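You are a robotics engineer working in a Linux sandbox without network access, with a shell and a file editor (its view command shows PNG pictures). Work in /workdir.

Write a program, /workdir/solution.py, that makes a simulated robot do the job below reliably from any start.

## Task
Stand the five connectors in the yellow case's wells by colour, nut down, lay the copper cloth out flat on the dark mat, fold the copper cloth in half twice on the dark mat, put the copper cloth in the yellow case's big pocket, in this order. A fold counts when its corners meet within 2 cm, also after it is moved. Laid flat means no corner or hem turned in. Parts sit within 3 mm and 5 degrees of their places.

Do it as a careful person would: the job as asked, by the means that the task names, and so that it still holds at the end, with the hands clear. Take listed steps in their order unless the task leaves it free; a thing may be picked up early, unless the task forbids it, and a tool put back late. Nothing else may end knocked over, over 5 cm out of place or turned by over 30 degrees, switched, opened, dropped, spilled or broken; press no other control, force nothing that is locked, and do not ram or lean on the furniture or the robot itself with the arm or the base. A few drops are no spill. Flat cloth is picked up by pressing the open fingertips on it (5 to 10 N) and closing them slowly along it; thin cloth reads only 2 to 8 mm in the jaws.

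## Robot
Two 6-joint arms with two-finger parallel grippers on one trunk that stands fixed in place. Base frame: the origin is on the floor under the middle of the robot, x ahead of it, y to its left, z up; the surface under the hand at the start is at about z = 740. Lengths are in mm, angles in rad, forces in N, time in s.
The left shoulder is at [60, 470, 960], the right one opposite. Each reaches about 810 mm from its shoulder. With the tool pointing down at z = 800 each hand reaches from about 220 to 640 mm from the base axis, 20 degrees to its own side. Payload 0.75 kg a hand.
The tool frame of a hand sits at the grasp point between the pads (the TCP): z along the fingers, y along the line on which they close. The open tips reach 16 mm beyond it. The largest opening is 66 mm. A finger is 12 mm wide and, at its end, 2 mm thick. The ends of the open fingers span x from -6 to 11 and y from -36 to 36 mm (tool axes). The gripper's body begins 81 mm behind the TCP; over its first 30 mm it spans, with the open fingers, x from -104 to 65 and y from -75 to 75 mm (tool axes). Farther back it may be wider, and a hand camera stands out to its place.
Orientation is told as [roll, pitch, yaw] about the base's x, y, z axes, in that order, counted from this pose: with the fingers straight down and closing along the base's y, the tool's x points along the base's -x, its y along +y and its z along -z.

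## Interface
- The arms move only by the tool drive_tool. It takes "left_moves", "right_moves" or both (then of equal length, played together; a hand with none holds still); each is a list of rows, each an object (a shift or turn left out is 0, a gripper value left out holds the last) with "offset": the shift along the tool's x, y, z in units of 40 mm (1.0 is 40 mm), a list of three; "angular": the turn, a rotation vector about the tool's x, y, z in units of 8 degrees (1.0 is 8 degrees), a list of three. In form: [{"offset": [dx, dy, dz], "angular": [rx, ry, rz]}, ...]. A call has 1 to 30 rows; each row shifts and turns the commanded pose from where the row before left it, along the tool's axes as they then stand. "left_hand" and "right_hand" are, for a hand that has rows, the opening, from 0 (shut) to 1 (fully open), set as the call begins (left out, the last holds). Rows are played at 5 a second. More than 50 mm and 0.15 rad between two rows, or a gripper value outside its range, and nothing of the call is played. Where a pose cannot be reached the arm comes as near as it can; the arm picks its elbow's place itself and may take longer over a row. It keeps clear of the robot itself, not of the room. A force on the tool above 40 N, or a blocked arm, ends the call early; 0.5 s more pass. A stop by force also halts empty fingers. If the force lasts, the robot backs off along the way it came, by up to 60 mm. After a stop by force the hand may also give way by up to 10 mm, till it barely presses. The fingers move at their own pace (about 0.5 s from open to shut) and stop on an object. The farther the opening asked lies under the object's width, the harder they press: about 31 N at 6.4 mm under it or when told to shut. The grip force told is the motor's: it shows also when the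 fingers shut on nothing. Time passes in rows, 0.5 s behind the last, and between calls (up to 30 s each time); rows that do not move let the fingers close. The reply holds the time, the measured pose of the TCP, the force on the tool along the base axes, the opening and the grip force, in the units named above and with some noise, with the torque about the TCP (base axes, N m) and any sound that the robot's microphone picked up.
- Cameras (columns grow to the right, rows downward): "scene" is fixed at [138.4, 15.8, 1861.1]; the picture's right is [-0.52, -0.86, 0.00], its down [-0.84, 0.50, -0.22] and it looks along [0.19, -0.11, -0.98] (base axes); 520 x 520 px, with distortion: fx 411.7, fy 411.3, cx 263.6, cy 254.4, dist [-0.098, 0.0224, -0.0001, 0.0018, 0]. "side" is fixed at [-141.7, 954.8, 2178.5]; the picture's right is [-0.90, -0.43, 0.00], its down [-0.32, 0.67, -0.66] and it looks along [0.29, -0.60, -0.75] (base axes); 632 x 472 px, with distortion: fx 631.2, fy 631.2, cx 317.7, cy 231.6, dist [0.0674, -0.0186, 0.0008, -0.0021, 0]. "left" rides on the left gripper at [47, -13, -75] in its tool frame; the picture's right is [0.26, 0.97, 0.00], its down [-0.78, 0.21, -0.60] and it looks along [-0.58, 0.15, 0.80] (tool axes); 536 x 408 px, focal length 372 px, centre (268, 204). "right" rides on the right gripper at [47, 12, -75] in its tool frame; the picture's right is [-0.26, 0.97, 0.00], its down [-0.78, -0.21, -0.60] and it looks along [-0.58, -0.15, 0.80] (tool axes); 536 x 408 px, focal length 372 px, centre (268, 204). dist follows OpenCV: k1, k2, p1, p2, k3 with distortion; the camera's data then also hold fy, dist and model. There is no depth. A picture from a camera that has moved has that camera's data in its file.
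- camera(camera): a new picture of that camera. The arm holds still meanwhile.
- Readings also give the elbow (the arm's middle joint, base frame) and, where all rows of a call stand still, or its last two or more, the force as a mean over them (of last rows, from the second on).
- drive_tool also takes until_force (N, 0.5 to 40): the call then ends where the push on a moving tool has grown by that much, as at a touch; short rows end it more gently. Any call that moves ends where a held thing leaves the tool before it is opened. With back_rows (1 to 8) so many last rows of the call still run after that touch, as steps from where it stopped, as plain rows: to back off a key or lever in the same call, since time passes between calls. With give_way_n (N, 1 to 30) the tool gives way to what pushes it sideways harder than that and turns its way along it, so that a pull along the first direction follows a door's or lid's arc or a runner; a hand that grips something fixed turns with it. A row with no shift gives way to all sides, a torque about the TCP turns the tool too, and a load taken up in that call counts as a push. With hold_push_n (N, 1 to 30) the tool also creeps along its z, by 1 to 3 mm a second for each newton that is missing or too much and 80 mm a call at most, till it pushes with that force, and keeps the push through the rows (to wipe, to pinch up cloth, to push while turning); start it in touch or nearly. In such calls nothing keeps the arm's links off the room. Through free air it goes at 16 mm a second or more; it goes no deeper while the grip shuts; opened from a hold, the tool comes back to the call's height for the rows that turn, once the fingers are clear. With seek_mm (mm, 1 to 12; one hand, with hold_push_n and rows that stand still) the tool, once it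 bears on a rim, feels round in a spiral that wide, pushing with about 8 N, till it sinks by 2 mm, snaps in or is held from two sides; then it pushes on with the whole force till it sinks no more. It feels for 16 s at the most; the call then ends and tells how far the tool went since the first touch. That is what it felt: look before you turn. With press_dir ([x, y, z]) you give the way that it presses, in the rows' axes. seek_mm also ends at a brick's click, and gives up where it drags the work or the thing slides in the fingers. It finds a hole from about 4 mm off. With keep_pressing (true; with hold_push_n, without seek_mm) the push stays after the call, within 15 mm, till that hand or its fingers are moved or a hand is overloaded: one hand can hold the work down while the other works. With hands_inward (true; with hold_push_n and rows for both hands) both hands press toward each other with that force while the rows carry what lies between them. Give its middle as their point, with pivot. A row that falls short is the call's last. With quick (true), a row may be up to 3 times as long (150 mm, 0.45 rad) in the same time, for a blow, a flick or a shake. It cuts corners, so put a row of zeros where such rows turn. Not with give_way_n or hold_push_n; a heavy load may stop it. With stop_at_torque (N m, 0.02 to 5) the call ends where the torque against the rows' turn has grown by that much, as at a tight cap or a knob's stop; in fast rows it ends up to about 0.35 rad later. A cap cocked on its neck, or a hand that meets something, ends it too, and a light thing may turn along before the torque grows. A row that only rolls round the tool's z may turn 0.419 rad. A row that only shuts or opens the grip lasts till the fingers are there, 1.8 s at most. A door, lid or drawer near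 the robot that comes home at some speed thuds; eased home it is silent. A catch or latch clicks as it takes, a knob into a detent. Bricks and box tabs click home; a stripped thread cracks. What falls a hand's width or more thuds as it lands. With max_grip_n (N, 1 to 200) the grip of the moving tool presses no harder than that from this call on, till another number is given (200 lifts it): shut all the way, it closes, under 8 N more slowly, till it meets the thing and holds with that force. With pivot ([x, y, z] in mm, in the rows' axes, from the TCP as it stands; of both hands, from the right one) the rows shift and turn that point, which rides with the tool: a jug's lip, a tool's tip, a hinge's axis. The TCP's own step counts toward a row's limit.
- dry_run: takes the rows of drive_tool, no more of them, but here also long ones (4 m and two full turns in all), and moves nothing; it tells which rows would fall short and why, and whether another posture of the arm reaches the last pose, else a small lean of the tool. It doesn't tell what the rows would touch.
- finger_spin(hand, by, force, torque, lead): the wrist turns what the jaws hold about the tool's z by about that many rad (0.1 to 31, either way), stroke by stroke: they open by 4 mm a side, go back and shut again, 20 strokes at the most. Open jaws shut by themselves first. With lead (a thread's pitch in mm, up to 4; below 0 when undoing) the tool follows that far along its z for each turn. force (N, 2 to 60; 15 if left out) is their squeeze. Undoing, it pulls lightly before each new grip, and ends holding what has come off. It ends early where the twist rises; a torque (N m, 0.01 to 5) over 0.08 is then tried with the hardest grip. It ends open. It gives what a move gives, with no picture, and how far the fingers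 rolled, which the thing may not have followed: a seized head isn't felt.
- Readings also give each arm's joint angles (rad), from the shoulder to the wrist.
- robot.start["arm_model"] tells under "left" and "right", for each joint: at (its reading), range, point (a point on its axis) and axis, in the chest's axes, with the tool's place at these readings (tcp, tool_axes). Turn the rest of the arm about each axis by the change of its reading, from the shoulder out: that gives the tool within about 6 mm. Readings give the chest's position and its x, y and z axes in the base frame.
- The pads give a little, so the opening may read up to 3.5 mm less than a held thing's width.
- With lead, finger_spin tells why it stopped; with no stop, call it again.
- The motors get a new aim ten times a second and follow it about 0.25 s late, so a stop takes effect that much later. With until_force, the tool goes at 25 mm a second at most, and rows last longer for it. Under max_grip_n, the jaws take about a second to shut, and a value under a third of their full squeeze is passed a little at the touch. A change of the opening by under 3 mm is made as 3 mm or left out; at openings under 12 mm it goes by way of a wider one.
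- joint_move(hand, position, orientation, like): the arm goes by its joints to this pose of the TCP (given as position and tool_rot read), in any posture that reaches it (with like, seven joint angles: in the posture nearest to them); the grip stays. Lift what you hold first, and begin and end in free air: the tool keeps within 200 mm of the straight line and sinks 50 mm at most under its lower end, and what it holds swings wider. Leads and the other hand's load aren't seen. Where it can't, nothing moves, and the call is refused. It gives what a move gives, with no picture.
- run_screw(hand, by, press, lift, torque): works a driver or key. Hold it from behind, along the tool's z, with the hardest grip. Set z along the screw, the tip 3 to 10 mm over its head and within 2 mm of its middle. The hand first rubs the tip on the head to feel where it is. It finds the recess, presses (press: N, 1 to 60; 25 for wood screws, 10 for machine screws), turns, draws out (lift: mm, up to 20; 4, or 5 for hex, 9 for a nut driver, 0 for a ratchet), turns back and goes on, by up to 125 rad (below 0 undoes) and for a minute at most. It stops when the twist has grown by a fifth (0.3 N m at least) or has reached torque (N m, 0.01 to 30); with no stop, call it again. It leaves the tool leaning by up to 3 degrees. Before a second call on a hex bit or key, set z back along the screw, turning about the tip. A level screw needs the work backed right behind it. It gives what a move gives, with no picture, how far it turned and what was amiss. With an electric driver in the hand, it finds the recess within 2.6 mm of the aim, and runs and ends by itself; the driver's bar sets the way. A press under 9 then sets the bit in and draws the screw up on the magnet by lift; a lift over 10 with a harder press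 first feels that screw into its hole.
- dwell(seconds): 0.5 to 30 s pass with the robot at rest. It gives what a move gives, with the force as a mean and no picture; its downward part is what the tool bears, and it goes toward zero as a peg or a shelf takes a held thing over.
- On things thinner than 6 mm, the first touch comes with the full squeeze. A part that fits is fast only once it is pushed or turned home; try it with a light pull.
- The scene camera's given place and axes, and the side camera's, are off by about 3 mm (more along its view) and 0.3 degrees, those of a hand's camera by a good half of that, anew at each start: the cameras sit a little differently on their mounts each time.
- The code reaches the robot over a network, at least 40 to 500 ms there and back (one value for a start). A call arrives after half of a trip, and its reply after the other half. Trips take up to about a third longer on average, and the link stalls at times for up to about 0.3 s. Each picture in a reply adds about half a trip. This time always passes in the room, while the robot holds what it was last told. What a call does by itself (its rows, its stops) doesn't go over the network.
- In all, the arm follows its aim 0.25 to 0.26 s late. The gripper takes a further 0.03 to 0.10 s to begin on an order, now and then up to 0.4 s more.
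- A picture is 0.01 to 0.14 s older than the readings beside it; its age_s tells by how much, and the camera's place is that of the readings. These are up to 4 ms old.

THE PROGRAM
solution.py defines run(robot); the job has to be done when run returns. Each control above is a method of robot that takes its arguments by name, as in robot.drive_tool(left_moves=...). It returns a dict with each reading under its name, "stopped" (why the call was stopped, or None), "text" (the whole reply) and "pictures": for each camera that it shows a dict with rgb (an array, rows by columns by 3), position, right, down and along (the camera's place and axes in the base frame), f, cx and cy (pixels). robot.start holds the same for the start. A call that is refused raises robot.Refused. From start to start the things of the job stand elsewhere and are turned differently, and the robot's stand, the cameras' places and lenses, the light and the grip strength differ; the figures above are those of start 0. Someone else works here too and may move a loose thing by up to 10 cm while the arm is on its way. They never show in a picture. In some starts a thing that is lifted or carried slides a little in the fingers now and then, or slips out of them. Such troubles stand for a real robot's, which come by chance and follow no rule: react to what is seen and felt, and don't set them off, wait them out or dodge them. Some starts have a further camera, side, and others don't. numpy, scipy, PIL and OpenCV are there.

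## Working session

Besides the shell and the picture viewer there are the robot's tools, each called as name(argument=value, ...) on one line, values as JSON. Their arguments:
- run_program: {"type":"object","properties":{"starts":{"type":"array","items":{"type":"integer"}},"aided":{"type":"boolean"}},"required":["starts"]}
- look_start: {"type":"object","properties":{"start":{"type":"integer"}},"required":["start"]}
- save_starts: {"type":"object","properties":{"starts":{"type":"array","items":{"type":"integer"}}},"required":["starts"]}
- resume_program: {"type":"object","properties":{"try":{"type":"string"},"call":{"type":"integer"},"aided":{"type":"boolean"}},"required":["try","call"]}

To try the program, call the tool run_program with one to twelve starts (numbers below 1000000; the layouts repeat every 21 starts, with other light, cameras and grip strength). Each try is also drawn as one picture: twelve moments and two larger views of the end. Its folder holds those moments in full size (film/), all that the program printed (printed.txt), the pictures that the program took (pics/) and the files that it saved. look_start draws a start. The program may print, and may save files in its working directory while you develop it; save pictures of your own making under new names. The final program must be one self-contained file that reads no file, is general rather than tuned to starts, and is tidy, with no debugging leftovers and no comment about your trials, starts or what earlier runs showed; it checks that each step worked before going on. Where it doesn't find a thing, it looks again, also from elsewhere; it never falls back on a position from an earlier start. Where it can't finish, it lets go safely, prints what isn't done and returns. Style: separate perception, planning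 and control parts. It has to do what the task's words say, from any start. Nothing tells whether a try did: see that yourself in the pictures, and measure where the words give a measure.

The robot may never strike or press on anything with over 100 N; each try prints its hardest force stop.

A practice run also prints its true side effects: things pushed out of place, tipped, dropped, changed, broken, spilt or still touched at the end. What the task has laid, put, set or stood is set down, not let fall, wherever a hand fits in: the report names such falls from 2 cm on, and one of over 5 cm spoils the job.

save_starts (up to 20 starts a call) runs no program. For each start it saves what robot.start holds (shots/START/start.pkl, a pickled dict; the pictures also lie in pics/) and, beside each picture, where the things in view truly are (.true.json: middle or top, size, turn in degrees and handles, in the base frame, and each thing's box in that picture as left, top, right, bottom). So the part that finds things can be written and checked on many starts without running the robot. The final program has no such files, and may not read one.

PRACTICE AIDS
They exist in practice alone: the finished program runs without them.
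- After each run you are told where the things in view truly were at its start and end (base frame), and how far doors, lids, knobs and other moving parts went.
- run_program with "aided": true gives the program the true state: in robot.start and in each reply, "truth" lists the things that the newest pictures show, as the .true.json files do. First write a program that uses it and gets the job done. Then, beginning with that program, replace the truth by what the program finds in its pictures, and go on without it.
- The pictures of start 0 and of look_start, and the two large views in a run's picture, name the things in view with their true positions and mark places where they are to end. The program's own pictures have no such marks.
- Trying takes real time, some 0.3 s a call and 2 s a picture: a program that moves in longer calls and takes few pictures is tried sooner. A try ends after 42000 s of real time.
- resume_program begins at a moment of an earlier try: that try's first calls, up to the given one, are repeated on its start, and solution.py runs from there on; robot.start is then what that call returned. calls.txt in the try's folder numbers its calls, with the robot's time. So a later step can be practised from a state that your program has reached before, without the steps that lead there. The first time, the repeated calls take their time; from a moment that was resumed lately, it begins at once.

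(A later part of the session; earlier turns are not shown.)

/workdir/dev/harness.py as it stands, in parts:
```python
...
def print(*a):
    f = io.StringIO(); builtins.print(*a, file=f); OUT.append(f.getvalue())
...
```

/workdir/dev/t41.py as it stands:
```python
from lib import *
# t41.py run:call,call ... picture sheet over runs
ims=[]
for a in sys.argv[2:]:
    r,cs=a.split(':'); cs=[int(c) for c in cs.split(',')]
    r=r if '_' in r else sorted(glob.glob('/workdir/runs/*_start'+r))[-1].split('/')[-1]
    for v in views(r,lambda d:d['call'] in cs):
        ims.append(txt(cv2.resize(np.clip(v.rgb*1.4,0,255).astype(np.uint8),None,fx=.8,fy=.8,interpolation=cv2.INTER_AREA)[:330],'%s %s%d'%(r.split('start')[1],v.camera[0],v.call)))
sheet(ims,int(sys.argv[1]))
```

View /workdir/pics/a.png

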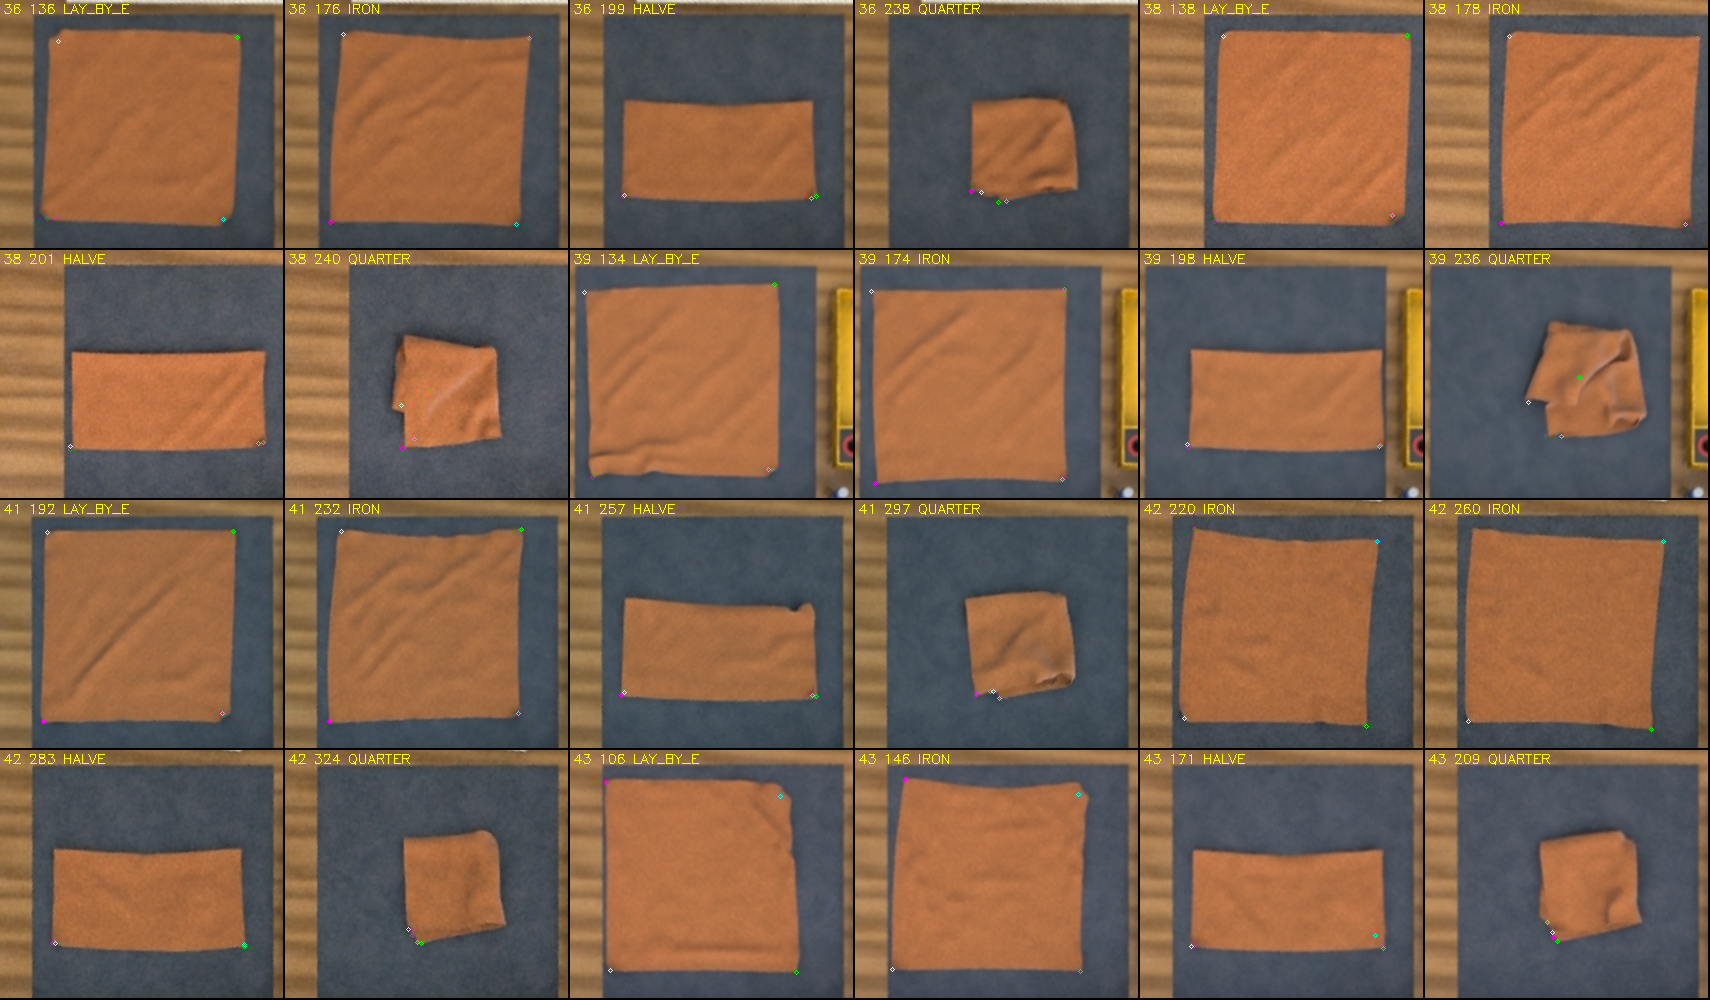

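```bash
cd /workdir/dev; python3 t41.py 4 36:205,216,231,240 38:207,217,233,242 42:289,301,317,326; for s in 36 37 38 39 40 41 42 43 44 45 46 47; do awk '/QUARTER/{p=1} /FETCH|LAY_AGAIN|OPEN_OUT|STOW/{p=0} p' ../runs/056_start$s/log.txt | grep -E "gaps|MEET|SHAPE|SETB" | cut -c1-130 | sed "s/^/$s/"; done | tail -50
```

```text
36   [216] gaps [4.1] at ['[352,-17,3][25,1]'] [[323,-183,743],[322,-173,754],[325,138,753],[327,135,749]]
36   [228] gaps [7.6] at ['[482,-23,1][9,0]'] [[328,-181,743],[333,-170,755],[329,133,754],[329,130,750]]
36[238] SHAPE 0.277/0.26 true [[317,-14,749],[318,-27,743],[335,32,764],[334,15,754]]
36      MEET 65 
36   [429] gaps [4.0] at ['[349,-19,3][25,0]'] [[328,-179,748],[331,137,754],[326,140,759],[325,-171,754]]
36   [441] gaps [9.2] at ['[484,-19,2][11,0]'] [[333,-178,748],[337,131,759],[333,132,763],[342,-171,752]]
36[451] SHAPE 0.296/0.28 true [[375,-8,747],[405,63,757],[335,23,743],[334,10,743]]
36      MEET 90 
38   [217] gaps [1.8] at ['[352,-53,8][25,1]'] [[331,-213,743],[330,-202,760],[321,104,751],[326,109,743]]
38   [230] gaps [7.2] at ['[479,-54,-2][0,0]'] [[335,-213,744],[343,-201,760],[329,99,752],[332,108,743]]
38[240] SHAPE 0.286/0.28 true [[419,-15,743],[339,10,743],[324,30,743],[396,33,747]]
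38      MEET 105 
39   [214] gaps [2.2] at ['[352,-19,3][25,-2]'] [[327,-175,743],[326,-171,754],[318,137,744],[329,144,745]]
39   [226] gaps [7.3] at ['[490,-19,2][14,1]'] [[333,-173,743],[341,-170,754],[324,133,743],[333,142,744]]
39[236] SHAPE 0.300/0.29 true [[444,-32,743],[343,-2,743],[346,23,743],[402,55,743]]
39      MEET 112 
41   [275] gaps [4.0] at ['[355,-17,1][25,1]'] [[324,-183,743],[326,-175,755],[327,136,747],[334,132,745]]
41   [287] gaps [6.4] at ['[485,-24,1][9,1]'] [[330,-183,743],[338,-173,755],[335,136,748],[338,132,746]]
41[297] SHAPE 0.285/0.27 true [[335,0,743],[324,-16,743],[330,24,743],[335,-5,747]]
41      MEET 40 
42   [301] gaps [2.4] at ['[353,-16,11][25,0]'] [[323,-177,744],[328,-178,743],[330,138,743],[329,131,758]]
42   [314] gaps [8.6] at ['[484,-16,1][13,1]'] [[337,-176,745],[333,-178,743],[329,131,743],[333,124,760]]
42[324] SHAPE 0.267/0.26 true [[331,-1,743],[333,5,745],[345,14,746],[355,21,760]]
42      MEET 37 
43   [187] gaps [3.5] at ['[352,-16,5][24,1]'] [[321,-176,750],[345,-166,745],[327,134,743],[326,137,756]]
43   [199] gaps [6.9] at ['[487,-17,1][13,1]'] [[337,-174,750],[349,-165,745],[328,129,743],[333,130,756]]
43[209] SHAPE 0.266/0.25 true [[335,5,743],[368,22,743],[342,12,749],[350,14,765]]
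43      MEET 37 
44   [435] gaps [2.4] at ['[351,-22,2][25,0]'] [[319,134,743],[326,128,745],[326,-181,746],[322,-170,752]]
44   [447] gaps [8.4] at ['[481,-23,1][12,0]'] [[327,132,745],[328,125,744],[332,-180,747],[337,-169,752]]
44[457] SHAPE 0.272/0.26 true [[355,43,750],[354,35,748],[369,25,746],[331,-1,747]]
44      MEET 50 
45   [258] gaps [4.9] at ['[356,-48,3][25,0]'] [[325,-205,744],[326,103,760],[328,113,746],[327,-205,743]]
45   [270] gaps [8.6] at ['[487,-42,-1][8,1]'] [[343,-205,745],[332,95,761],[329,107,745],[336,-205,743]]
45[280] SHAPE 0.308/0.31 true [[326,-33,744],[387,35,760],[382,42,746],[336,-31,754]]
45      MEET 94 
46   [370] gaps [7.8] at ['[350,-14,4][25,0]'] [[318,-168,756],[335,-167,755],[325,143,746],[326,142,752]]
46   [382] gaps [8.9] at ['[480,-19,1][10,1]'] [[326,-166,759],[341,-163,756],[326,141,746],[334,139,752]]
46[392] SHAPE 0.272/0.26 true [[330,-15,745],[343,4,743],[352,11,749],[414,42,765]]
46      MEET 103 
47   [255] gaps [2.9] at ['[352,-21,4][25,0]'] [[333,-179,744],[334,137,743],[331,141,744],[330,-172,750]]
47   [267] gaps [7.7] at ['[487,-24,1][11,0]'] [[336,-179,745],[337,134,743],[339,137,744],[342,-169,753]]
47[277] SHAPE 0.303/0.29 true [[472,-29,743],[392,68,747],[333,13,743],[344,-1,743]]
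47      MEET 145 
```

View /workdir/pics/a.png

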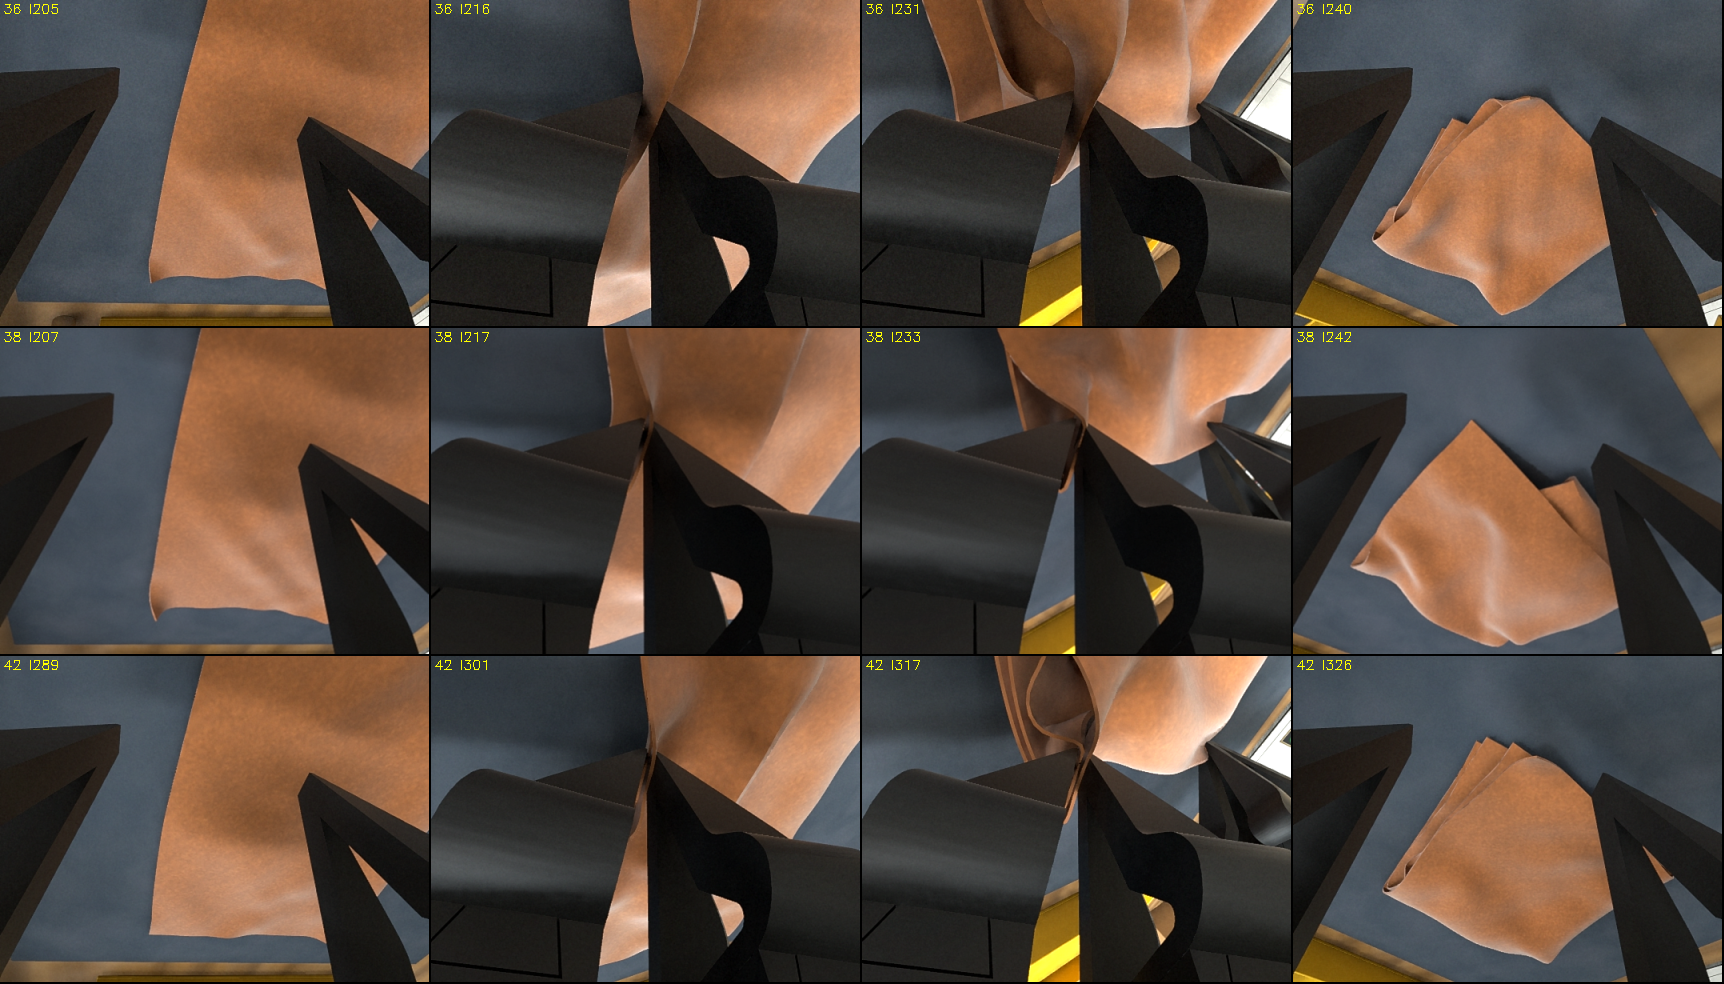

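```bash
cd /workdir/dev; ls -t e*.py | head -12; for f in e37.py e38.py e39.py; do echo "--- $f"; cat $f | cut -c1-260; done; ls ../old
```

```text
e41.py
e40.py
e34.py
e31.py
e33.py
e32.py
e30.py
e20.py
e19.py
e18.py
e17.py
e16.py
--- e37.py
--- e38.py
--- e39.py
src_051
src_055cat: e37.py: No such file or directory
cat: e38.py: No such file or directory
cat: e39.py: No such file or directory
```

```bash
cd /workdir/dev; for f in e30.py e31.py e32.py e33.py e34.py; do echo "--- $f"; cat $f | cut -c1-240; done; for r in 052_start22 053_start12 054_start12; do echo "== $r"; cut -c1-200 ../runs/$r/log.txt | head -50; done
```

```text
--- e30.py
def experiment(job):
    try:
        TRACE[0]=True; F=Folding(job); shape=F.shape()
        F.fold_once(shape); shape=F.shape(); F.fold_again(shape); shape=F.shape(); F.stow(shape); job.rig.look('right'); F.shape()
    finally: builtins.print(*SUM)
--- e31.py

def experiment(job):
    global FIRM_GRIP
    try:
        rng=np.random.default_rng(int(1e3*np.abs(job.rig.readings['left_wrist_force']).sum()+1e4*np.abs(job.rig.readings['right_wrist_force']).sum()))
        if not STATES: job.survey()
        print('mat',job.mat,'case',job.case)
        S=Spreading(job); S.MOST_STEPS=4; S.MOST_DENT=16; F=Folding(job)
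        FIRM_GRIP=float(rng.choice([25,10])); S.WIPE=int(rng.integers(2)); SUM.append('g%dw%d'%(FIRM_GRIP,S.WIPE)); print('p'+SUM[-1]+'h')
        try: shape=S.run()
        except Setback as e:
            shape=S.shape()
            if shape.share<.9: raise
        TRACE[0]=True
        F.fold_once(shape); shape=F.shape()
        if shape.frame()[0][1]<-180: F.tow(shape,-150-shape.frame()[0][1]); shape=F.shape()
        F.fold_again(shape); shape=F.shape(); F.stow(shape); F.shape()
    finally: builtins.print(*SUM)
--- e32.py
def experiment(job):
    F=Folding(job); shape=F.shape(); nr,fr,fl,nl=shape.frame(); rig=job.rig
    mid={'left':(nl+fl)/2,'right':(nr+fr)/2}; across=unit(mid['left']-mid['right'])
    P={h:mid[h]-SIDE[h]*22*across for h in HANDS}
    tucks(F,P,dict.fromkeys(HANDS,-left_of(across)),[(64,6),(64,9),(64,4)])
    half=norm(F.tips('left')[:2]-F.tips('right')[:2])/2+2; sw=wrap(np.pi/2-heading(across)); y=-20
    st=lambda x,z:F.station({h:np.array([x,y+SIDE[h]*half]) for h in HANDS},z,dict.fromkeys(HANDS,sw))
    x=shape.middle[0]
    F.carry([F.lift_off(HANDS),st(x,120),st(x,190),st(585,190)],pace=20,rest=3); say(F,'up',('scene','side'))
    F.carry([st(575,140),st(470,120)],pace=16); say(F,'brush',('side',))
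    F.carry([st(400,95),st(330,35),st(300,20)],pace=16); say(F,'laid',('side',))
    F.release(st(292,8),26)
    shape=F.shape(); nr,fr,fl,nl=shape.frame()
    tucks(F,{"right":shape.frame().mean(0)},{"right":unit(nl-nr)},[(64,7),(64,10)],z=3)
    xy=F.tips('right')[:2]; st=lambda y,z:F.station({'right':np.array([xy[0],y])},z,{'right':0.})
    F.carry([F.lift_off(['right']),st(xy[1],120),st(xy[1],190),st(130,190)],pace=20,rest=3); say(F,'up',('scene','side'))
    F.carry([st(120,140),st(15,120)],pace=16); say(F,'brush',('side',))
    F.carry([st(-55,95),st(-125,35),st(-155,20)],pace=16); say(F,'laid',('side',))
    F.release(st(-163,10),26); F.shape()
--- e33.py
def experiment(job):
    rig=job.rig; job.park('right'); a=rig.arms['left']; xy=(305,141); b=a.bearing(xy)
    def P(t,off,z=800): return by_tips(pose(xy,z,-135*DEG,t*way(b)+off*left_of(way(b))))
    rig.glide({'left':[P(0,0,900),P(0,0)]},pace=45)
    for off in (0,.02,-.05,.1):
        rig.glide({'left':[P(.2,off)]},pace=20); print('off',off,rig.joints('left'))
        for t in (.4,.45,.5,.7):
            if off in (.02,.1) and t<.7: continue
            s=rig.glide({'left':[P(t,off)]},pace=20); print('  ',t,s,rig.joints('left'),rig.pose('left')-P(t,off),rig.readings['clock'])
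        s=rig.glide({'left':[P(.7,off,757)]},pace=20); print('   low',s,rig.joints('left'),rig.pose('left')-P(.7,off,757),rig.force('left'))
        s=rig.glide({'left':[backed(P(.7,off,757),40),P(.7,off,830),P(0,0,830)]},pace=25); print('   back',s,rig.joints('left'),rig.readings['clock'])
--- e34.py
def experiment(job):
    try:
        F=Halving(job); shape=F.shape()
        F.halve(shape); shape=F.shape(); F.quarter(shape); shape=F.shape()
    finally: builtins.print(*SUM)
== 052_start22
resumed ('051_start22', 103) 202.3 202.3
[104] SHAPE 1.025/0.98 len 464 h 219 true [[281,-164,743],[602,-154,743],[611,159,743],[288,152,753]]
      frame [[284,-164],[607,-155],[621,163],[289,161]] [324,319,332,325] ['Tip([295,153],125,f9)', 'Tip([615,158],38,f8)']
      MEET xy 316 xyz 316
[104] HALVE 
   touch 42 l miss[-1,0,1] at[454,150] yaw -92 lean 0 r miss[2,2,0] at[448,-146] yaw 88 lean 0
   [116] shut l g8.8 at[457,148,4]  | r g1.9 at[446,-146,2] 
[118] hang t=230 gaps 7.8 1.7 ([[547, -167, 757], [554, -154, 763], [575, 163, 759], [552, 152, 758]], 0.09, 916.0)
[120] low t=235 gaps 7.8 1.7 ([[485, -165, 743], [483, -153, 745], [481, 165, 747], [478, 159, 743]], 0.48, 776.0)
[127] SHAPE 0.523/0.51 len 364 h 141 true [[470,-164,743],[468,-152,745],[466,166,747],[464,161,743]]
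      frame [[315,-160],[476,-165],[478,172],[309,164]] [161,336,169,324] ['Tip([329,-148],-139,f18)', 'Tip([470,167],29,f8)', 'Tip([315,160],150,f7)']
      MEET xy 12 xyz 12
[127] QUARTER 
   touch 46 l miss[2,-4,3] at[330,-3] yaw 1 lean 36 r miss[2,1,2] at[462,11] yaw 91 lean 20
   [138] shut l g4.2 at[332,-5,9]  | r g12.1 at[447,7,4] 
[140] hang t=273 gaps 4.1 11.9 ([[345, 51, 743], [451, 118, 786], [464, 163, 763], [398, 83, 746]], 0.14, 919.0)
[142] low t=278 gaps 4.1 12.1 ([[345, 51, 743], [454, 26, 744], [467, 75, 745], [398, 82, 743]], 0.29, 788.0)
[149] SHAPE 0.322/0.32 len 258 h 133 true [[344,51,743],[457,11,745],[464,56,744],[395,84,743]]
      frame [[314,-96],[462,-122],[476,102],[255,79]] [150,224,222,185] ['Tip([461,58],71,f46)', 'Tip([275,56],131,f30)']
      MEET xy 120 xyz 120
[149] STOW 
   touch 48 r miss[1,2,1] at[391,-96] yaw -10 lean 6
   gaps [2.0]
   took {r:Tip([388,-109],-99,f0)}
[169] SHAPE 0.287/0.32 len 293 h 92 true [[394,-215,743],[558,-327,749],[561,-307,748],[460,-236,743]]
      frame [[424,-446],[536,-467],[570,-259],[361,-211]] [114,211,214,243] ['Tip([553,-310],70,f53)', 'Tip([389,-224],154,f30)', 'Tip([508,-260],36,f18)', 'Tip([434,-435],-135,f14)', 'Tip([416,-372],
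      MEET xy 199 xyz 199
== 053_start12
resumed ('051_start12', 103) 210.1 210.1
[104] SHAPE 1.031/0.98 len 459 h 224 true [[286,-156,750],[607,-148,743],[608,166,748],[285,160,747]]
      frame [[286,-166],[612,-152],[616,165],[288,164]] [327,317,329,330] ['Tip([292,-159],-129,f9)', 'Tip([608,-148],-43,f6)']
      MEET xy 316 xyz 316
[104] HALVE 
   touch 42 l miss[-1,1,1] at[451,153] yaw -91 lean 0 r miss[-1,0,-1] at[448,-147] yaw 89 lean 0
   [115] shut l g2.1 at[452,150,2]  | r g2.2 at[450,-144,0] 
[117] hang t=238 gaps 2.0 2.1 ([[548, -161, 759], [552, -155, 765], [565, 163, 760], [540, 152, 759]], 0.11, 920.0)
[119] low t=243 gaps 2.0 2.0 ([[479, -163, 743], [481, -157, 744], [481, 164, 749], [480, 159, 743]], 0.49, 781.0)
[126] SHAPE 0.520/0.5 len 369 h 141 true [[465,-163,743],[467,-157,744],[465,164,749],[464,159,743]]
      frame [[314,-165],[475,-166],[477,165],[311,157]] [161,331,167,322] ['Tip([468,-161],-31,f9)', 'Tip([470,160],36,f9)']
      MEET xy 6 xyz 8
[126] QUARTER 
   touch 46 l miss[4,0,2] at[333,-3] yaw 1 lean 36 r miss[2,1,1] at[461,6] yaw 91 lean 20
   [137] shut l g2.3 at[331,-8,8]  | r g11.5 at[449,1,3] 
[139] hang t=281 gaps 1.8 11.4 ([[350, 38, 743], [431, 120, 787], [445, 216, 785], [391, 87, 744]], 0.17, 925.0)
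[141] low t=286 gaps 1.8 11.3 ([[365, 44, 743], [460, 9, 750], [456, 77, 743], [391, 90, 743]], 0.29, 795.0)
[148] SHAPE 0.312/0.31 len 247 h 126 true [[365,43,743],[462,-6,750],[447,57,743],[385,97,743]]
      frame [[311,-108],[479,-137],[441,120],[272,57]] [170,260,181,170] ['Tip([400,92],34,f50)', 'Tip([449,-123],-24,f32)', 'Tip([282,48],138,f13)', 'Tip([321,-103],-148,f11)', 'Tip([460,-59],-6,f8)'
      MEET xy 129 xyz 129
[148] STOW 
   touch 48 r miss[1,1,0] at[398,-110] yaw -10 lean 6
   gaps [2.9]
   took {r:Tip([395,-122],-99,f0)}
[166] SHAPE 0.320/0.31 len 290 h 127 true [[444,-228,758],[586,-345,751],[573,-292,745],[462,-221,762]]
      frame [[571,-541],[586,-325],[469,-225],[314,-321]] [216,154,182,339] ['Tip([572,-476],-90,f64)', 'Tip([355,-311],-166,f42)', 'Tip([388,-367],-61,f34)', 'Tip([419,-284],120,f27)', 'Tip([449,-407
      MEET xy 184 xyz 184
== 054_start12
resumed ('051_start12', 103) 210.1 210.1
[104] SHAPE 1.032/0.98 len 460 h 226 true [[286,-156,750],[607,-148,743],[608,166,748],[285,160,747]]
      frame [[286,-166],[612,-153],[616,165],[288,164]] [327,318,329,330] ['Tip([291,-159],-130,f8)', 'Tip([607,-148],-42,f6)']
      MEET xy 316 xyz 316
[104] HALVE 
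   hems [0,-3] [0,2]
   touch 42 l miss[1,-1,1] at[453,150] yaw -91 lean 0 r miss[2,2,-1] at[451,-144] yaw 89 lean 0
   [115] down l g41.9 at[453,150,2]  | r g41.6 at[451,-144,0] 
   [119] shut l g2.3 at[454,149,2]  | r g2.2 at[452,-142,1] 
[121] hang t=240 gaps 2.3 2.1 ([[547, -160, 759], [552, -154, 764], [563, 164, 759], [540, 154, 758]], 0.1, 920.0)
[124] low t=245 gaps 2.2 2.1 ([[481, -162, 743], [483, -156, 744], [481, 164, 748], [480, 159, 743]], 0.49, 781.0)
[131] SHAPE 0.524/0.5 len 368 h 142 true [[467,-162,743],[469,-156,744],[464,164,748],[464,160,743]]
      frame [[313,-166],[477,-166],[475,165],[309,158]] [164,331,166,324] ['Tip([469,-161],-33,f9)', 'Tip([469,161],38,f7)']
      MEET xy 6 xyz 6
[131] QUARTER 
   hems [0,0]
   touch 42 r miss[2,1,1] at[475,1] yaw 1 lean 17
   peeled [-6,-6,0]
   hems [2,0] [-1,0]
   touch 42 l miss[1,-1,3] at[328,-5] yaw 1 lean 36 r miss[3,1,0] at[480,1] yaw 1 lean 19
   [154] down l g42.3 at[328,-5,8]  | r g42.4 at[480,1,3] 
   [158] shut l g5.5 at[330,-10,8]  | r g1.8 at[483,0,3] 
[160] hang t=306 gaps 1.9 1.8 ([[474, 102, 753], [456, 97, 754], [465, 127, 757], [473, 110, 755]], 0.08, 914.0)
[163] low t=311 gaps 1.9 1.7 ([[475, 25, 744], [468, 16, 743], [478, 27, 749], [482, 25, 744]], 0.24, 777.0)
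  [168] text: ["left hand out of reach, approached as far as the arm can: row 3 (row 3: the arm would meet the robot's body; short by 11.0 mm and 0.0 rad)"]
  [169] text: ["left hand out of reach, approached as far as the arm can: row 1 (row 1: the arm would meet the robot's body; short by 40.0 mm and 0.0 rad)"]
[170] SHAPE 0.271/0.25 len 232 h 117 true [[473,11,744],[469,1,743],[472,11,749],[477,11,745]]
      frame [[316,-149],[477,-158],[482,16],[312,16]] [161,174,170,165] ['Tip([476,10],46,f8)', 'Tip([321,-143],-130,f7)', 'Tip([472,-153],-41,f7)', 'Tip([316,11],128,f7)']
      MEET xy 13 xyz 13
```

```bash
cd /workdir; for s in 24 25 26 27 28 29 30 31 32 33 34 35; do awk '/QUARTER/{p=1} /FETCH|LAY_AGAIN|OPEN_OUT|STOW/{p=0} p' runs/055_start$s/log.txt | grep -E "QUARTER|hems|gaps|MEET|SHAPE|slid" | cut -c1-140 | sed "s/^/$s/"; done | grep -v "^26" | head -120
```

```text
24[483] QUARTER t=865 
24   [485] hems r[-1,0] [[468,113,745],[465,-206,745],[465,-207,743],[465,117,744]]
24   slid [-12,-3,0] in 4
24   [498] hems r[-3,0] [[467,108,745],[460,-203,745],[465,-207,743],[465,117,744]]
24   [501] hems l[-7,0] r[0,0] [[467,108,745],[460,-203,745],[465,-207,743],[465,117,744]]
24   [511] gaps [1.7, 0.0] at ['[324,-49]', '[474,-37]'] [[462,100,745],[461,-187,746],[463,-205,743],[457,117,744]]
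24   [522] gaps [2.1] at ['[475,-35]'] [[471,88,744],[471,-173,746],[474,-186,743],[461,107,744]]
24[532] SHAPE 0.274/0.27 true [[535,6,744],[475,31,747],[511,17,743],[528,22,744]]
24      MEET 65 
25[505] QUARTER t=905 
25   [507] hems r[1,0] [[466,-183,743],[451,-166,743],[462,146,743],[465,134,744]]
25   slid [-11,-3,0] in 4
25   [520] hems r[-6,0] [[467,-181,743],[451,-166,743],[461,146,743],[465,129,744]]
25   [523] hems l[13,0] r[0,0] [[467,-181,743],[451,-166,743],[461,146,743],[465,129,744]]
25[527] SHAPE 0.525/0.5 true [[467,-181,743],[451,-166,743],[461,146,743],[465,129,744]]
25      MEET 22 
25[527] QUARTER t=939 
25   [529] hems r[0,0] [[467,-181,743],[451,-166,743],[461,146,743],[465,129,744]]
25   slid [-11,-3,0] in 4
25   [542] hems r[0,0] [[466,-178,743],[451,-166,743],[461,146,744],[464,124,744]]
25   [545] hems l[3,0] r[0,0] [[466,-178,743],[451,-166,743],[461,146,744],[464,124,744]]
25[549] SHAPE 0.524/0.51 true [[466,-178,743],[451,-166,743],[461,146,744],[464,124,744]]
25      MEET 22 
25[549] QUARTER t=975 
25   [551] hems r[1,0] [[466,-178,743],[451,-166,743],[461,146,744],[464,124,744]]
25   slid [-10,-4,0] in 3
25   [565] hems r[0,0] [[465,-176,743],[451,-166,743],[461,146,744],[463,122,745]]
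25   [568] hems l[0,0] r[0,0] [[465,-176,743],[451,-166,743],[461,146,744],[463,122,745]]
25[572] SHAPE 0.525/0.51 true [[465,-176,743],[451,-166,743],[461,146,744],[463,122,745]]
25      MEET 24 
28[342] QUARTER t=591 
28   [344] hems r[0,0] [[466,-209,744],[463,107,761],[466,115,743],[464,-209,743]]
28   slid [-12,-1,0] in 4
28   [357] hems r[-1,0] [[466,-206,744],[463,105,760],[466,115,743],[464,-209,743]]
28   [360] hems l[-1,0] r[0,0] [[466,-206,744],[463,105,760],[466,115,743],[464,-209,743]]
28   [370] gaps [1.6, 1.6] at ['[330,-53]', '[477,-50]'] [[471,-190,745],[459,87,760],[457,112,743],[458,-209,743]]
28[380] SHAPE 0.329/0.32 true [[509,32,743],[515,22,760],[400,56,743],[355,4,743]]
28      MEET 162 
29[484] QUARTER t=865 
29   [486] hems r[2,0] [[465,-181,752],[462,139,755],[466,141,743],[464,-180,743]]
29   slid [-13,-1,0] in 4
29   [499] hems r[-2,0] [[465,-176,754],[463,136,755],[466,141,743],[463,-180,743]]
29   [502] hems l[-2,0] r[0,0] [[465,-176,754],[463,136,755],[466,141,743],[463,-180,743]]
29   [512] gaps [0.0, 1.9] at ['[325,-23]', '[478,-21]'] [[474,-164,753],[470,121,755],[476,124,743],[473,-166,743]]
29   [525] gaps [1.9] at ['[332,-21]'] [[470,-165,750],[458,121,754],[472,124,744],[471,-166,743]]
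29[535] SHAPE 0.253/0.24 true [[469,24,743],[469,30,766],[483,29,761],[473,18,754]]
29      MEET 24 
30[336] QUARTER t=563 
30   [338] hems r[2,0] [[473,-183,743],[470,-181,761],[471,139,758],[469,135,753]]
30   slid [-13,-2,0] in 4
30   [352] hems r[-3,0] [[473,-183,743],[469,-179,761],[474,134,754],[470,137,752]]
30   [355] hems l[-2,0] r[0,0] [[473,-183,743],[469,-179,761],[474,134,754],[470,137,752]]
30[359] SHAPE 0.528/0.5 true [[473,-183,743],[469,-179,761],[474,134,754],[470,137,752]]
30      MEET 19 
30[359] QUARTER t=598 
30   [361] hems r[1,0] [[473,-183,743],[469,-179,761],[474,134,754],[470,137,752]]
30   slid [-12,-1,0] in 4
30   [374] hems r[0,0] [[473,-183,743],[469,-178,761],[475,131,752],[470,137,752]]
30   [377] hems l[0,0] r[0,0] [[473,-183,743],[469,-178,761],[475,131,752],[470,137,752]]
30[381] SHAPE 0.529/0.5 true [[473,-183,743],[469,-178,761],[475,131,752],[470,137,752]]
30      MEET 19 
30[381] QUARTER t=631 
30   [383] hems r[0,0] [[473,-183,743],[469,-178,761],[475,131,752],[470,137,752]]
30   slid [-16,1,0] in 4
30   [396] hems r[0,0] [[473,-183,743],[468,-172,762],[474,129,751],[469,136,753]]
30   [399] hems l[0,0] r[0,0] [[473,-183,743],[468,-172,762],[474,129,751],[469,136,753]]
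30[403] SHAPE 0.529/0.5 true [[473,-183,743],[468,-172,762],[474,129,751],[469,136,753]]
30      MEET 23 
30[403] QUARTER t=664 
30   [405] hems r[0,0] [[473,-183,743],[468,-172,762],[474,129,751],[469,136,753]]
30   slid [-11,-3,0] in 5
30   [419] hems r[-5,0] [[473,-182,743],[468,-169,761],[475,129,750],[469,136,753]]
30   [422] hems l[0,0] r[0,0] [[473,-182,743],[468,-169,761],[475,129,750],[469,136,753]]
30[426] SHAPE 0.518/0.5 true [[473,-182,743],[468,-169,761],[475,129,750],[469,136,753]]
30      MEET 23 
30[426] QUARTER t=700 
30   [428] hems r[-2,0] [[473,-182,743],[468,-169,761],[475,129,750],[469,136,753]]
30   slid [-13,-1,1] in 5
30   [442] hems r[-6,0] [[473,-178,743],[468,-167,759],[475,126,749],[468,134,754]]
30   slid [-15,0,1] in 5
30   [456] hems r[-14,0] [[473,-175,743],[468,-165,758],[474,122,749],[470,131,753]]
30   slid [-11,-2,1] in 5
30   [472] hems r[-10,0] [[472,-170,743],[469,-160,753],[473,118,749],[470,127,753]]
30   [475] hems l[0,0] r[0,0] [[472,-170,743],[469,-160,753],[473,118,749],[470,127,753]]
30[479] SHAPE 0.463/0.45 true [[472,-170,743],[469,-160,753],[473,118,749],[470,127,753]]
30      MEET 14 
31[337] QUARTER t=632 
31   [339] hems r[1,0] [[472,-183,755],[467,-178,751],[472,144,743],[469,138,745]]
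31   slid [-17,0,0] in 4
31   [352] hems r[-3,0] [[471,-179,752],[468,-179,750],[472,144,743],[468,133,745]]
31   [355] hems l[-6,0] r[0,0] [[471,-179,752],[468,-179,750],[472,144,743],[468,133,745]]
31   [365] gaps [1.9, 1.9] at ['[331,-24]', '[478,-17]'] [[475,-168,752],[475,-162,750],[474,130,743],[464,121,745]]
31[375] SHAPE 0.258/0.25 true [[478,27,743],[480,28,744],[492,29,749],[467,28,748]]
31      MEET 25 
32[366] QUARTER t=708 
32   [368] hems r[1,0] [[464,-181,743],[467,-181,743],[468,138,755],[469,143,743]]
32   slid [-11,-3,0] in 3
32   [380] hems r[-5,0] [[464,-181,743],[464,-181,745],[470,132,755],[469,143,743]]
32   [383] hems l[0,0] r[0,0] [[464,-181,743],[464,-181,745],[470,132,755],[469,143,743]]
32   [393] gaps [3.1, 1.8] at ['[331,-29]', '[475,-23]'] [[463,-181,743],[470,-158,743],[466,119,752],[457,143,743]]
32[403] SHAPE 0.305/0.3 true [[394,0,743],[463,31,748],[484,29,750],[404,49,743]]
32      MEET 95 
33[441] QUARTER t=873 
33   [443] hems r[-1,0] [[471,-165,745],[466,-179,747],[485,133,744],[452,148,743]]
33   slid [-11,-3,0] in 4
33   [456] hems r[0,0] [[474,-161,746],[467,-179,748],[485,133,744],[456,144,743]]
33   [459] hems l[8,0] r[0,0] [[474,-161,746],[467,-179,748],[485,133,744],[456,144,743]]
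33   [470] gaps [3.4, 2.1] at ['[347,-20]', '[488,-14]'] [[483,-141,758],[479,-148,749],[499,105,743],[467,123,743]]
33[480] SHAPE 0.261/0.26 true [[509,-3,757],[509,27,747],[553,6,744],[506,32,744]]
33      MEET 54 
35[329] QUARTER t=596 
35   [331] hems r[0,0] [[485,-203,743],[452,-211,747],[467,111,750],[468,120,743]]
35   slid [-10,-2,0] in 3
35   [343] hems r[0,0] [[485,-203,743],[452,-209,747],[468,107,750],[468,120,743]]
35   [346] hems l[5,0] r[0,0] [[485,-203,743],[452,-209,747],[468,107,750],[468,120,743]]
35[350] SHAPE 0.537/0.53 true [[485,-203,743],[452,-209,747],[468,107,750],[468,120,743]]
35      MEET 34 
35[350] QUARTER t=627 
35   [352] hems r[0,0] [[485,-203,743],[452,-209,747],[468,107,750],[468,120,743]]
35   slid [-10,-3,0] in 4
```

```bash
cd /workdir; for r in runs/049_* runs/050_* runs/051_*; do [ -f $r/log.txt ] && { echo -n "$(basename $r): "; grep -E "FOLD_|STOW|MEET|SETBACK" $r/log.txt | awk '/FOLD_ONCE/{p=1} p' | sed -E 's/\[[0-9]+\]//; s/ +/ /g; s/MEET//' | tr -d '\n' | cut -c1-170; echo; }; done; sed -n '/class Folding/,$p' old/src_051/80_cloth.py | head -110
```

```text
049_start5: 
050_start12: 
050_start13: 
050_start14: 
050_start15: 
050_start16: 
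050_start17: 
050_start18: 
050_start19: 
050_start20: 
050_start21: 
050_start22: 
050_start23: 
051_start12:  FOLD_ONCE   xy 26 xyz 29 FOLD_AGAIN  SETBACK the corner to fold onto does not show

051_start13:  FOLD_ONCE   xy 48 xyz 55  xy 38 xyz 41 FOLD_AGAIN  SETBACK the corner to fold onto does not show

051_start14:  FOLD_ONCE   xy 30 xyz 36  xy 33 xyz 37 FOLD_AGAIN  SETBACK the corner to fold onto does not show

051_start15: 
051_start16:  FOLD_ONCE   xy 17 xyz 21  xy 23 xyz 26 FOLD_AGAIN  SETBACK the corner to fold onto does not show

051_start17:  FOLD_ONCE   xy 54 xyz 55  xy 53 xyz 54 FOLD_AGAIN   xy 53 xyz 55 STOW   xy 64 xyz 64

051_start18:  FOLD_ONCE   xy 42 xyz 53 FOLD_AGAIN  SETBACK the corner to fold onto does not show

051_start19:  FOLD_ONCE   xy 11 xyz 15 FOLD_AGAIN  SETBACK the corner to fold onto does not show

051_start20:  FOLD_ONCE   xy 36 xyz 36 FOLD_AGAIN  SETBACK the corner to fold onto does not show

051_start21:  FOLD_ONCE   xy 27 xyz 29 FOLD_AGAIN  SETBACK the corner to fold onto does not show

051_start22:  FOLD_ONCE   xy 16 xyz 17 FOLD_AGAIN  SETBACK the corner to fold onto does not show

051_start23:  FOLD_ONCE   xy 26 xyz 33 FOLD_AGAIN   xy 37 xyz 46 STOW   xy 39 xyz 42

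class Folding(Handling):
    """Folds the flat cloth twice and puts it into the pocket."""

    # The way of a fold is a low roof, so that the half that lies still stays: share of the way, and of it as height.
    ROOF = [(0.03, 0.05), (0.25, 0.27), (0.5, 0.42), (0.72, 0.30), (0.88, 0.18)]
    SIGHT = 40.0

    def sight(self, hand, tip, slack):
        """The target as the hand over it sees it; None if it doesn't."""
        return tip_near(self.rig.look(hand), Tip(tip.xy, tip.outward, rise=3), self.floor(hand), slack)

    def fold_once(self, shape):
        """Lays the far half on the near half."""
        near_right, far_right, far_left, near_left = (Tip(shape.farthest(tip.outward).xy, tip.outward)
                                                      for tip in corner_tips(shape.frame()))
        targets = {"left": near_left, "right": near_right}
        self.take({"left": far_left, "right": far_right})
        starts = {hand: self.tips(hand)[:2] for hand in HANDS}
        ends = {hand: self.held[hand].place(tip, OTHER_FACE) for hand, tip in targets.items()}
        span = norm(sum(ends[hand] - starts[hand] for hand in HANDS)) / 2

        def station(share, rise):
            turns = {hand: min(1.0, 1.3 * share) * self.held[hand].turn(targets[hand].outward, OTHER_FACE) for hand in HANDS}
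            leans = {hand: (1 - share) * turned(self.held[hand].lean, turns[hand])
                     - max(0.0, 2 * share - 1) * self.LAY_TILT * targets[hand].outward for hand in HANDS}
            return self.station({hand: starts[hand] + share * (ends[hand] - starts[hand]) for hand in HANDS},
                                rise * span + 4, turns, leans)

        self.carry([station(*step) for step in self.ROOF]
                   + [self.over(targets, OTHER_FACE, self.SIGHT, self.LAY_TILT, (8, 0))], pace=16, rest=1)
        self.targets = targets = {hand: self.sight(hand, tip, 20) or tip for hand, tip in targets.items()}
        self.lay_down(targets, OTHER_FACE)

    def tow(self, shape, way_to_go):
        """Draws the strip to the left by the middle of its left end."""
        far_left, near_left = shape.frame()[2:]
        end = Tip((far_left + near_left) / 2, left_of(far_left - near_left))
        self.take({"left": end}, TWO_LAYERS, blind=["left"])
        target = {"left": end.shifted(way_to_go * end.outward)}
        self.carry([self.lift_off(["left"], 12), self.over(target, SAME_FACE, 25, self.LAY_TILT)], pace=10)
        self.lay_down(target, SAME_FACE)

    def fold_again(self, shape):
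        """Lays the right half on the left half, after drawing the strip to where both hands reach its left end.

        The left hand has the loose corners, the right hand the end of the crease. They lean apart to make room.
        """
        near_right, far_right, far_left, near_left = corner_tips(shape.frame())
        along = unit(far_left.xy - far_right.xy)
        far_left.outward, far_right.outward = (unit(side * along - 0.42 * left_of(along)) for side in (1, -1))
        near_right, near_left = (Tip(shape.farthest(tip.outward).xy, tip.outward) for tip in (near_right, near_left))
        self.take({"left": near_right, "right": far_right}, TWO_LAYERS, blind=["right"], leans={"left": 0.3, "right": -0.24})
        draw = max(0.0, near_left.xy[1] - max(35, self.job.mat[1] + 40))
        targets = {"left": near_left.shifted(-draw * along), "right": far_left.shifted(-draw * along)}
        starts = {hand: self.tips(hand)[:2] for hand in HANDS}

        def station(short, height, share):
            """The hands that far short of their landing."""
            turns = {hand: share * self.held[hand].turn(targets[hand].outward, OTHER_FACE) for hand in HANDS}
            leans = {"left": (1 - share) * self.held["left"].lean - share * self.LAY_TILT * targets["left"].outward,
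                     "right": (1 - share) * self.held["right"].lean + share * np.array([0.0, 0.3])}
            return self.station({hand: self.held[hand].place(targets[hand], OTHER_FACE) - short * along for hand in HANDS},
                                height, turns, leans)

        span = (self.held["left"].place(targets["left"], OTHER_FACE) - starts["left"]) @ along + draw
        self.carry([self.lift_off(HANDS, 20), station(0.88 * span - 0.85 * draw, 70, 0.1), station(0.75 * span, 140, 0.2),
                    station(0.5 * span, 0.44 * span, 0.6), station(0.3 * span, 0.31 * span, 0.9),
                    station(30, self.SIGHT + 8, 1.0)], pace=16, rest=1)
        for slack, short in ((45, 8), (14, None)):
            seen = self.sight("left", targets["left"], slack)
            if seen is None:
                raise Setback("the corner to fold onto does not show")
            targets = {hand: tip.shifted(seen.xy - targets["left"].xy) for hand, tip in targets.items()}
            if short:
                self.rig.settle(station(short, self.SIGHT - 5, 1.0))
        self.targets = targets
        self.rig.settle(station(0, self.LAY_HEIGHT + 16, 1.0))
        self.release({"left": station(0, self.LAY_HEIGHT + 4, 1.0)["left"]})
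        self.job.park("left")
        self.smooth_down("right", targets["right"])

    def smooth_down(self, hand, tip):
        """Lays a tip that the hand can't tilt for: it lets go upright and strokes the tip outward."""
        self.rig.descend(self.over({hand: tip}, OTHER_FACE, 22), [10, 0])
        self.rig.still([hand], 1, gaps={hand: 26})
        away = self.over({hand: tip}, OTHER_FACE, 28, shift=40 * tip.outward)
        self.move([away, {hand: raised(away[hand], 50)}], pace=12)
        del self.held[hand]

    def stow(self, shape):
        """Takes the packet by the middle of its last fold, where no layer can be missed, and tows it into the pocket."""
        near_right, far_right = shape.frame()[:2]
        spine = Tip((near_right + far_right) / 2, left_of(near_right - far_right))
        spine = self.take({"right": spine}, FOUR_LAYERS, blind=["right"])["right"]
        start = self.tips("right")[:2]
        middle, inward = placed(self.job.case, POCKET_MIDDLE), way(self.job.case[2] - np.pi / 2)
        wall = middle - CASE_HALF[1] * inward + 18 * left_of(inward)
        slant = wrap(heading(wall - start) - heading(inward))

        def station(xy, height, swing, tilt=0.0):
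            return self.station({"right": xy}, height, {"right": self.held["right"].turn(turned(inward, swing), SAME_FACE)},
                                {"right": -tilt * inward})

        bend = wall - 25 * inward
        self.carry([self.lift_off(["right"], 15), station(start + 0.4 * (bend - start), 30, 0.45 * slant),
                    station(bend, 65, 0.7 * slant), station(wall + 40 * inward, 65, 0.4 * slant),
                    station(wall + 90 * inward - 6 * left_of(inward), 50, 0.25 * slant),
                    station(wall + 165 * inward - 14 * left_of(inward), 28, 0.1 * slant)], pace=12)
        self.release(station(wall + 172 * inward - 14 * left_of(inward), 16, 0.1 * slant, 0.3), 30)
```

```bash
cd /workdir/dev; cat > t44.py <<'EOF'
import re,glob,sys,numpy as np
for f in sorted(sum((glob.glob('/workdir/runs/%s_*/log.txt'%p) for p in sys.argv[1:]),[])):
    last=None; out=[]
    for l in open(f):
        m=re.match(r'\[\d+\] (LAY_BY_EDGE|IRON|BRUSH|HALVE|QUARTER|STOW|OPEN_OUT|FETCH)',l)
        if m: last=m.group(1)[0]+(l.split()[-1].replace('-1','o').replace('1','s') if m.group(1)[0]=='L' else '')
        m=re.match(r'\[\d+\] SHAPE ([\d.]+)/\S+ true (\S+)',l)
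        if m and float(m.group(1))>.9 and last and last[0] in 'LIB':
            c=np.array(eval(m.group(2))); mid=c.mean(0)
            o=[int(np.argmax((c[:,:2]-mid[:2])@d)) for d in ((-1,1),(-1,-1),(1,1),(1,-1))]
            out.append('%s[%s]'%(last,' '.join('%s%d'%('*'*(k%2),c[k,2]-743) for k in o)))
    print(f.split('/')[-2][-2:],*out)
EOF
echo "order: near-left near-right far-left far-right (*=floppy own corner 1/3)"; python3 t44.py 055 056
```

```text
order: near-left near-right far-left far-right (*=floppy own corner 1/3)
24 Ls[0 *6 *9 0] B[0 *3 *9 0] B[0 *2 *9 0] Lo[*0 30 0 *7] B[*0 30 0 *1] B[*0 20 0 *0]
25 Ls[*5 0 4 *0] Lo[27 *8 *9 0] B[21 *8 *0 0]
26 Ls[*0 10 6 *0]
27 Lo[*12 11 -2 *0] Ls[*0 15 0 *0] B[*0 15 0 *0] B[*0 13 0 *0] Ls[*0 10 0 *0] B[*0 10 0 *0] B[*0 10 0 *0] Lo[7 *16 *11 0] Lo[*12 18 0 *0] B[*4 16 0 *0] B[*1 15 0 *0]
28 Ls[*0 4 0 *0] Lo[13 *16 *17 0] B[13 *14 *17 0] B[13 *14 *15 0] Ls[1 *5 *0 0] Ls[3 *17 *0 2] Lo[*14 -2 0 *12] Lo[14 *0 *0 5]
29 Ls[3 *13 *13 0] B[2 *3 *12 0] B[2 *0 *12 1] Lo[*6 2 0 *3] Lo[2 *9 *12 0] B[1 *9 *11 0]
30 Ls[*0 3 6 *20] B[*0 1 5 *15] Ls[0 *14 *0 1]
31 Ls[*5 1 9 *11] Lo[3 *0 *0 0]
32 Ls[6 *4 *0 0] Lo[*10 28 8 *0] B[*10 22 10 *0]
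33 Ls[*10 10 3 *0] Lo[9 *2 *0 0]
34 Lo[13 *0 *0 4] B[12 *0 *0 5] B[12 *0 *0 5] Lo[*9 0 0 *13] B[*9 0 0 *8] B[*9 0 0 *8] Ls[*9 0 0 *19] B[*10 0 0 *12] B[*3 0 0 *16]
35 Ls[*4 7 4 *0]
36 Ls[*3 7 0 *0] Lo[14 *11 *0 8] I[8 *11 *0 5] Ls[9 *10 *0 0] I[5 *8 *0 0]
37 Ls[0 *4 *0 0] I[0 *5 *0 0] Lo[*12 5 9 *1] I[*11 1 9 *0] I[*11 1 9 *0] Lo[0 *10 *-2 0] Lo[*19 9 6 *0]
38 Ls[*0 8 0 *0] Lo[10 *13 *11 0] I[6 *15 *11 0]
39 Ls[*11 0 0 *0] Lo[6 *11 *0 0] I[0 *9 *0 0] Ls[12 *9 *0 0] I[2 *6 *0 0]
40 Ls[1 *0 *0 0] I[0 *0 *0 0] Ls[12 *0 *7 0] I[0 *0 *5 0]
41 Ls[*2 14 0 *0] Lo[0 *13 *6 0] Lo[*5 8 3 *0] Lo[3 *11 *0 6] I[3 *11 *0 6]
42 Ls[*5 0 1 *7] Lo[6 *0 *0 1] Lo[*14 9 5 *0] I[*15 0 3 *1] I[*13 0 5 *1]
43 Ls[*11 0 0 *0] I[*11 2 0 *0]
44 Ls[*19 5 15 *11] Ls[*30 12 -1 *11] Lo[1 *12 *0 0] I[0 *5 *0 0]
45 Ls[1 *0 *0 3] Lo[*16 0 0 *10] I[*15 0 0 *10] Ls[22 *0 *6 2] I[7 *0 *0 5]
46 Lo[30 *1 *0 2] Lo[*15 0 0 *0] I[*11 0 0 *0] I[*8 0 0 *0] Ls[*10 0 0 *0] I[*8 0 0 *0]
47 Ls[*12 7 9 *0] Lo[0 *12 *0 0] I[0 *7 *0 0] I[0 *7 *0 0] Ls[*0 11 1 *21]
```

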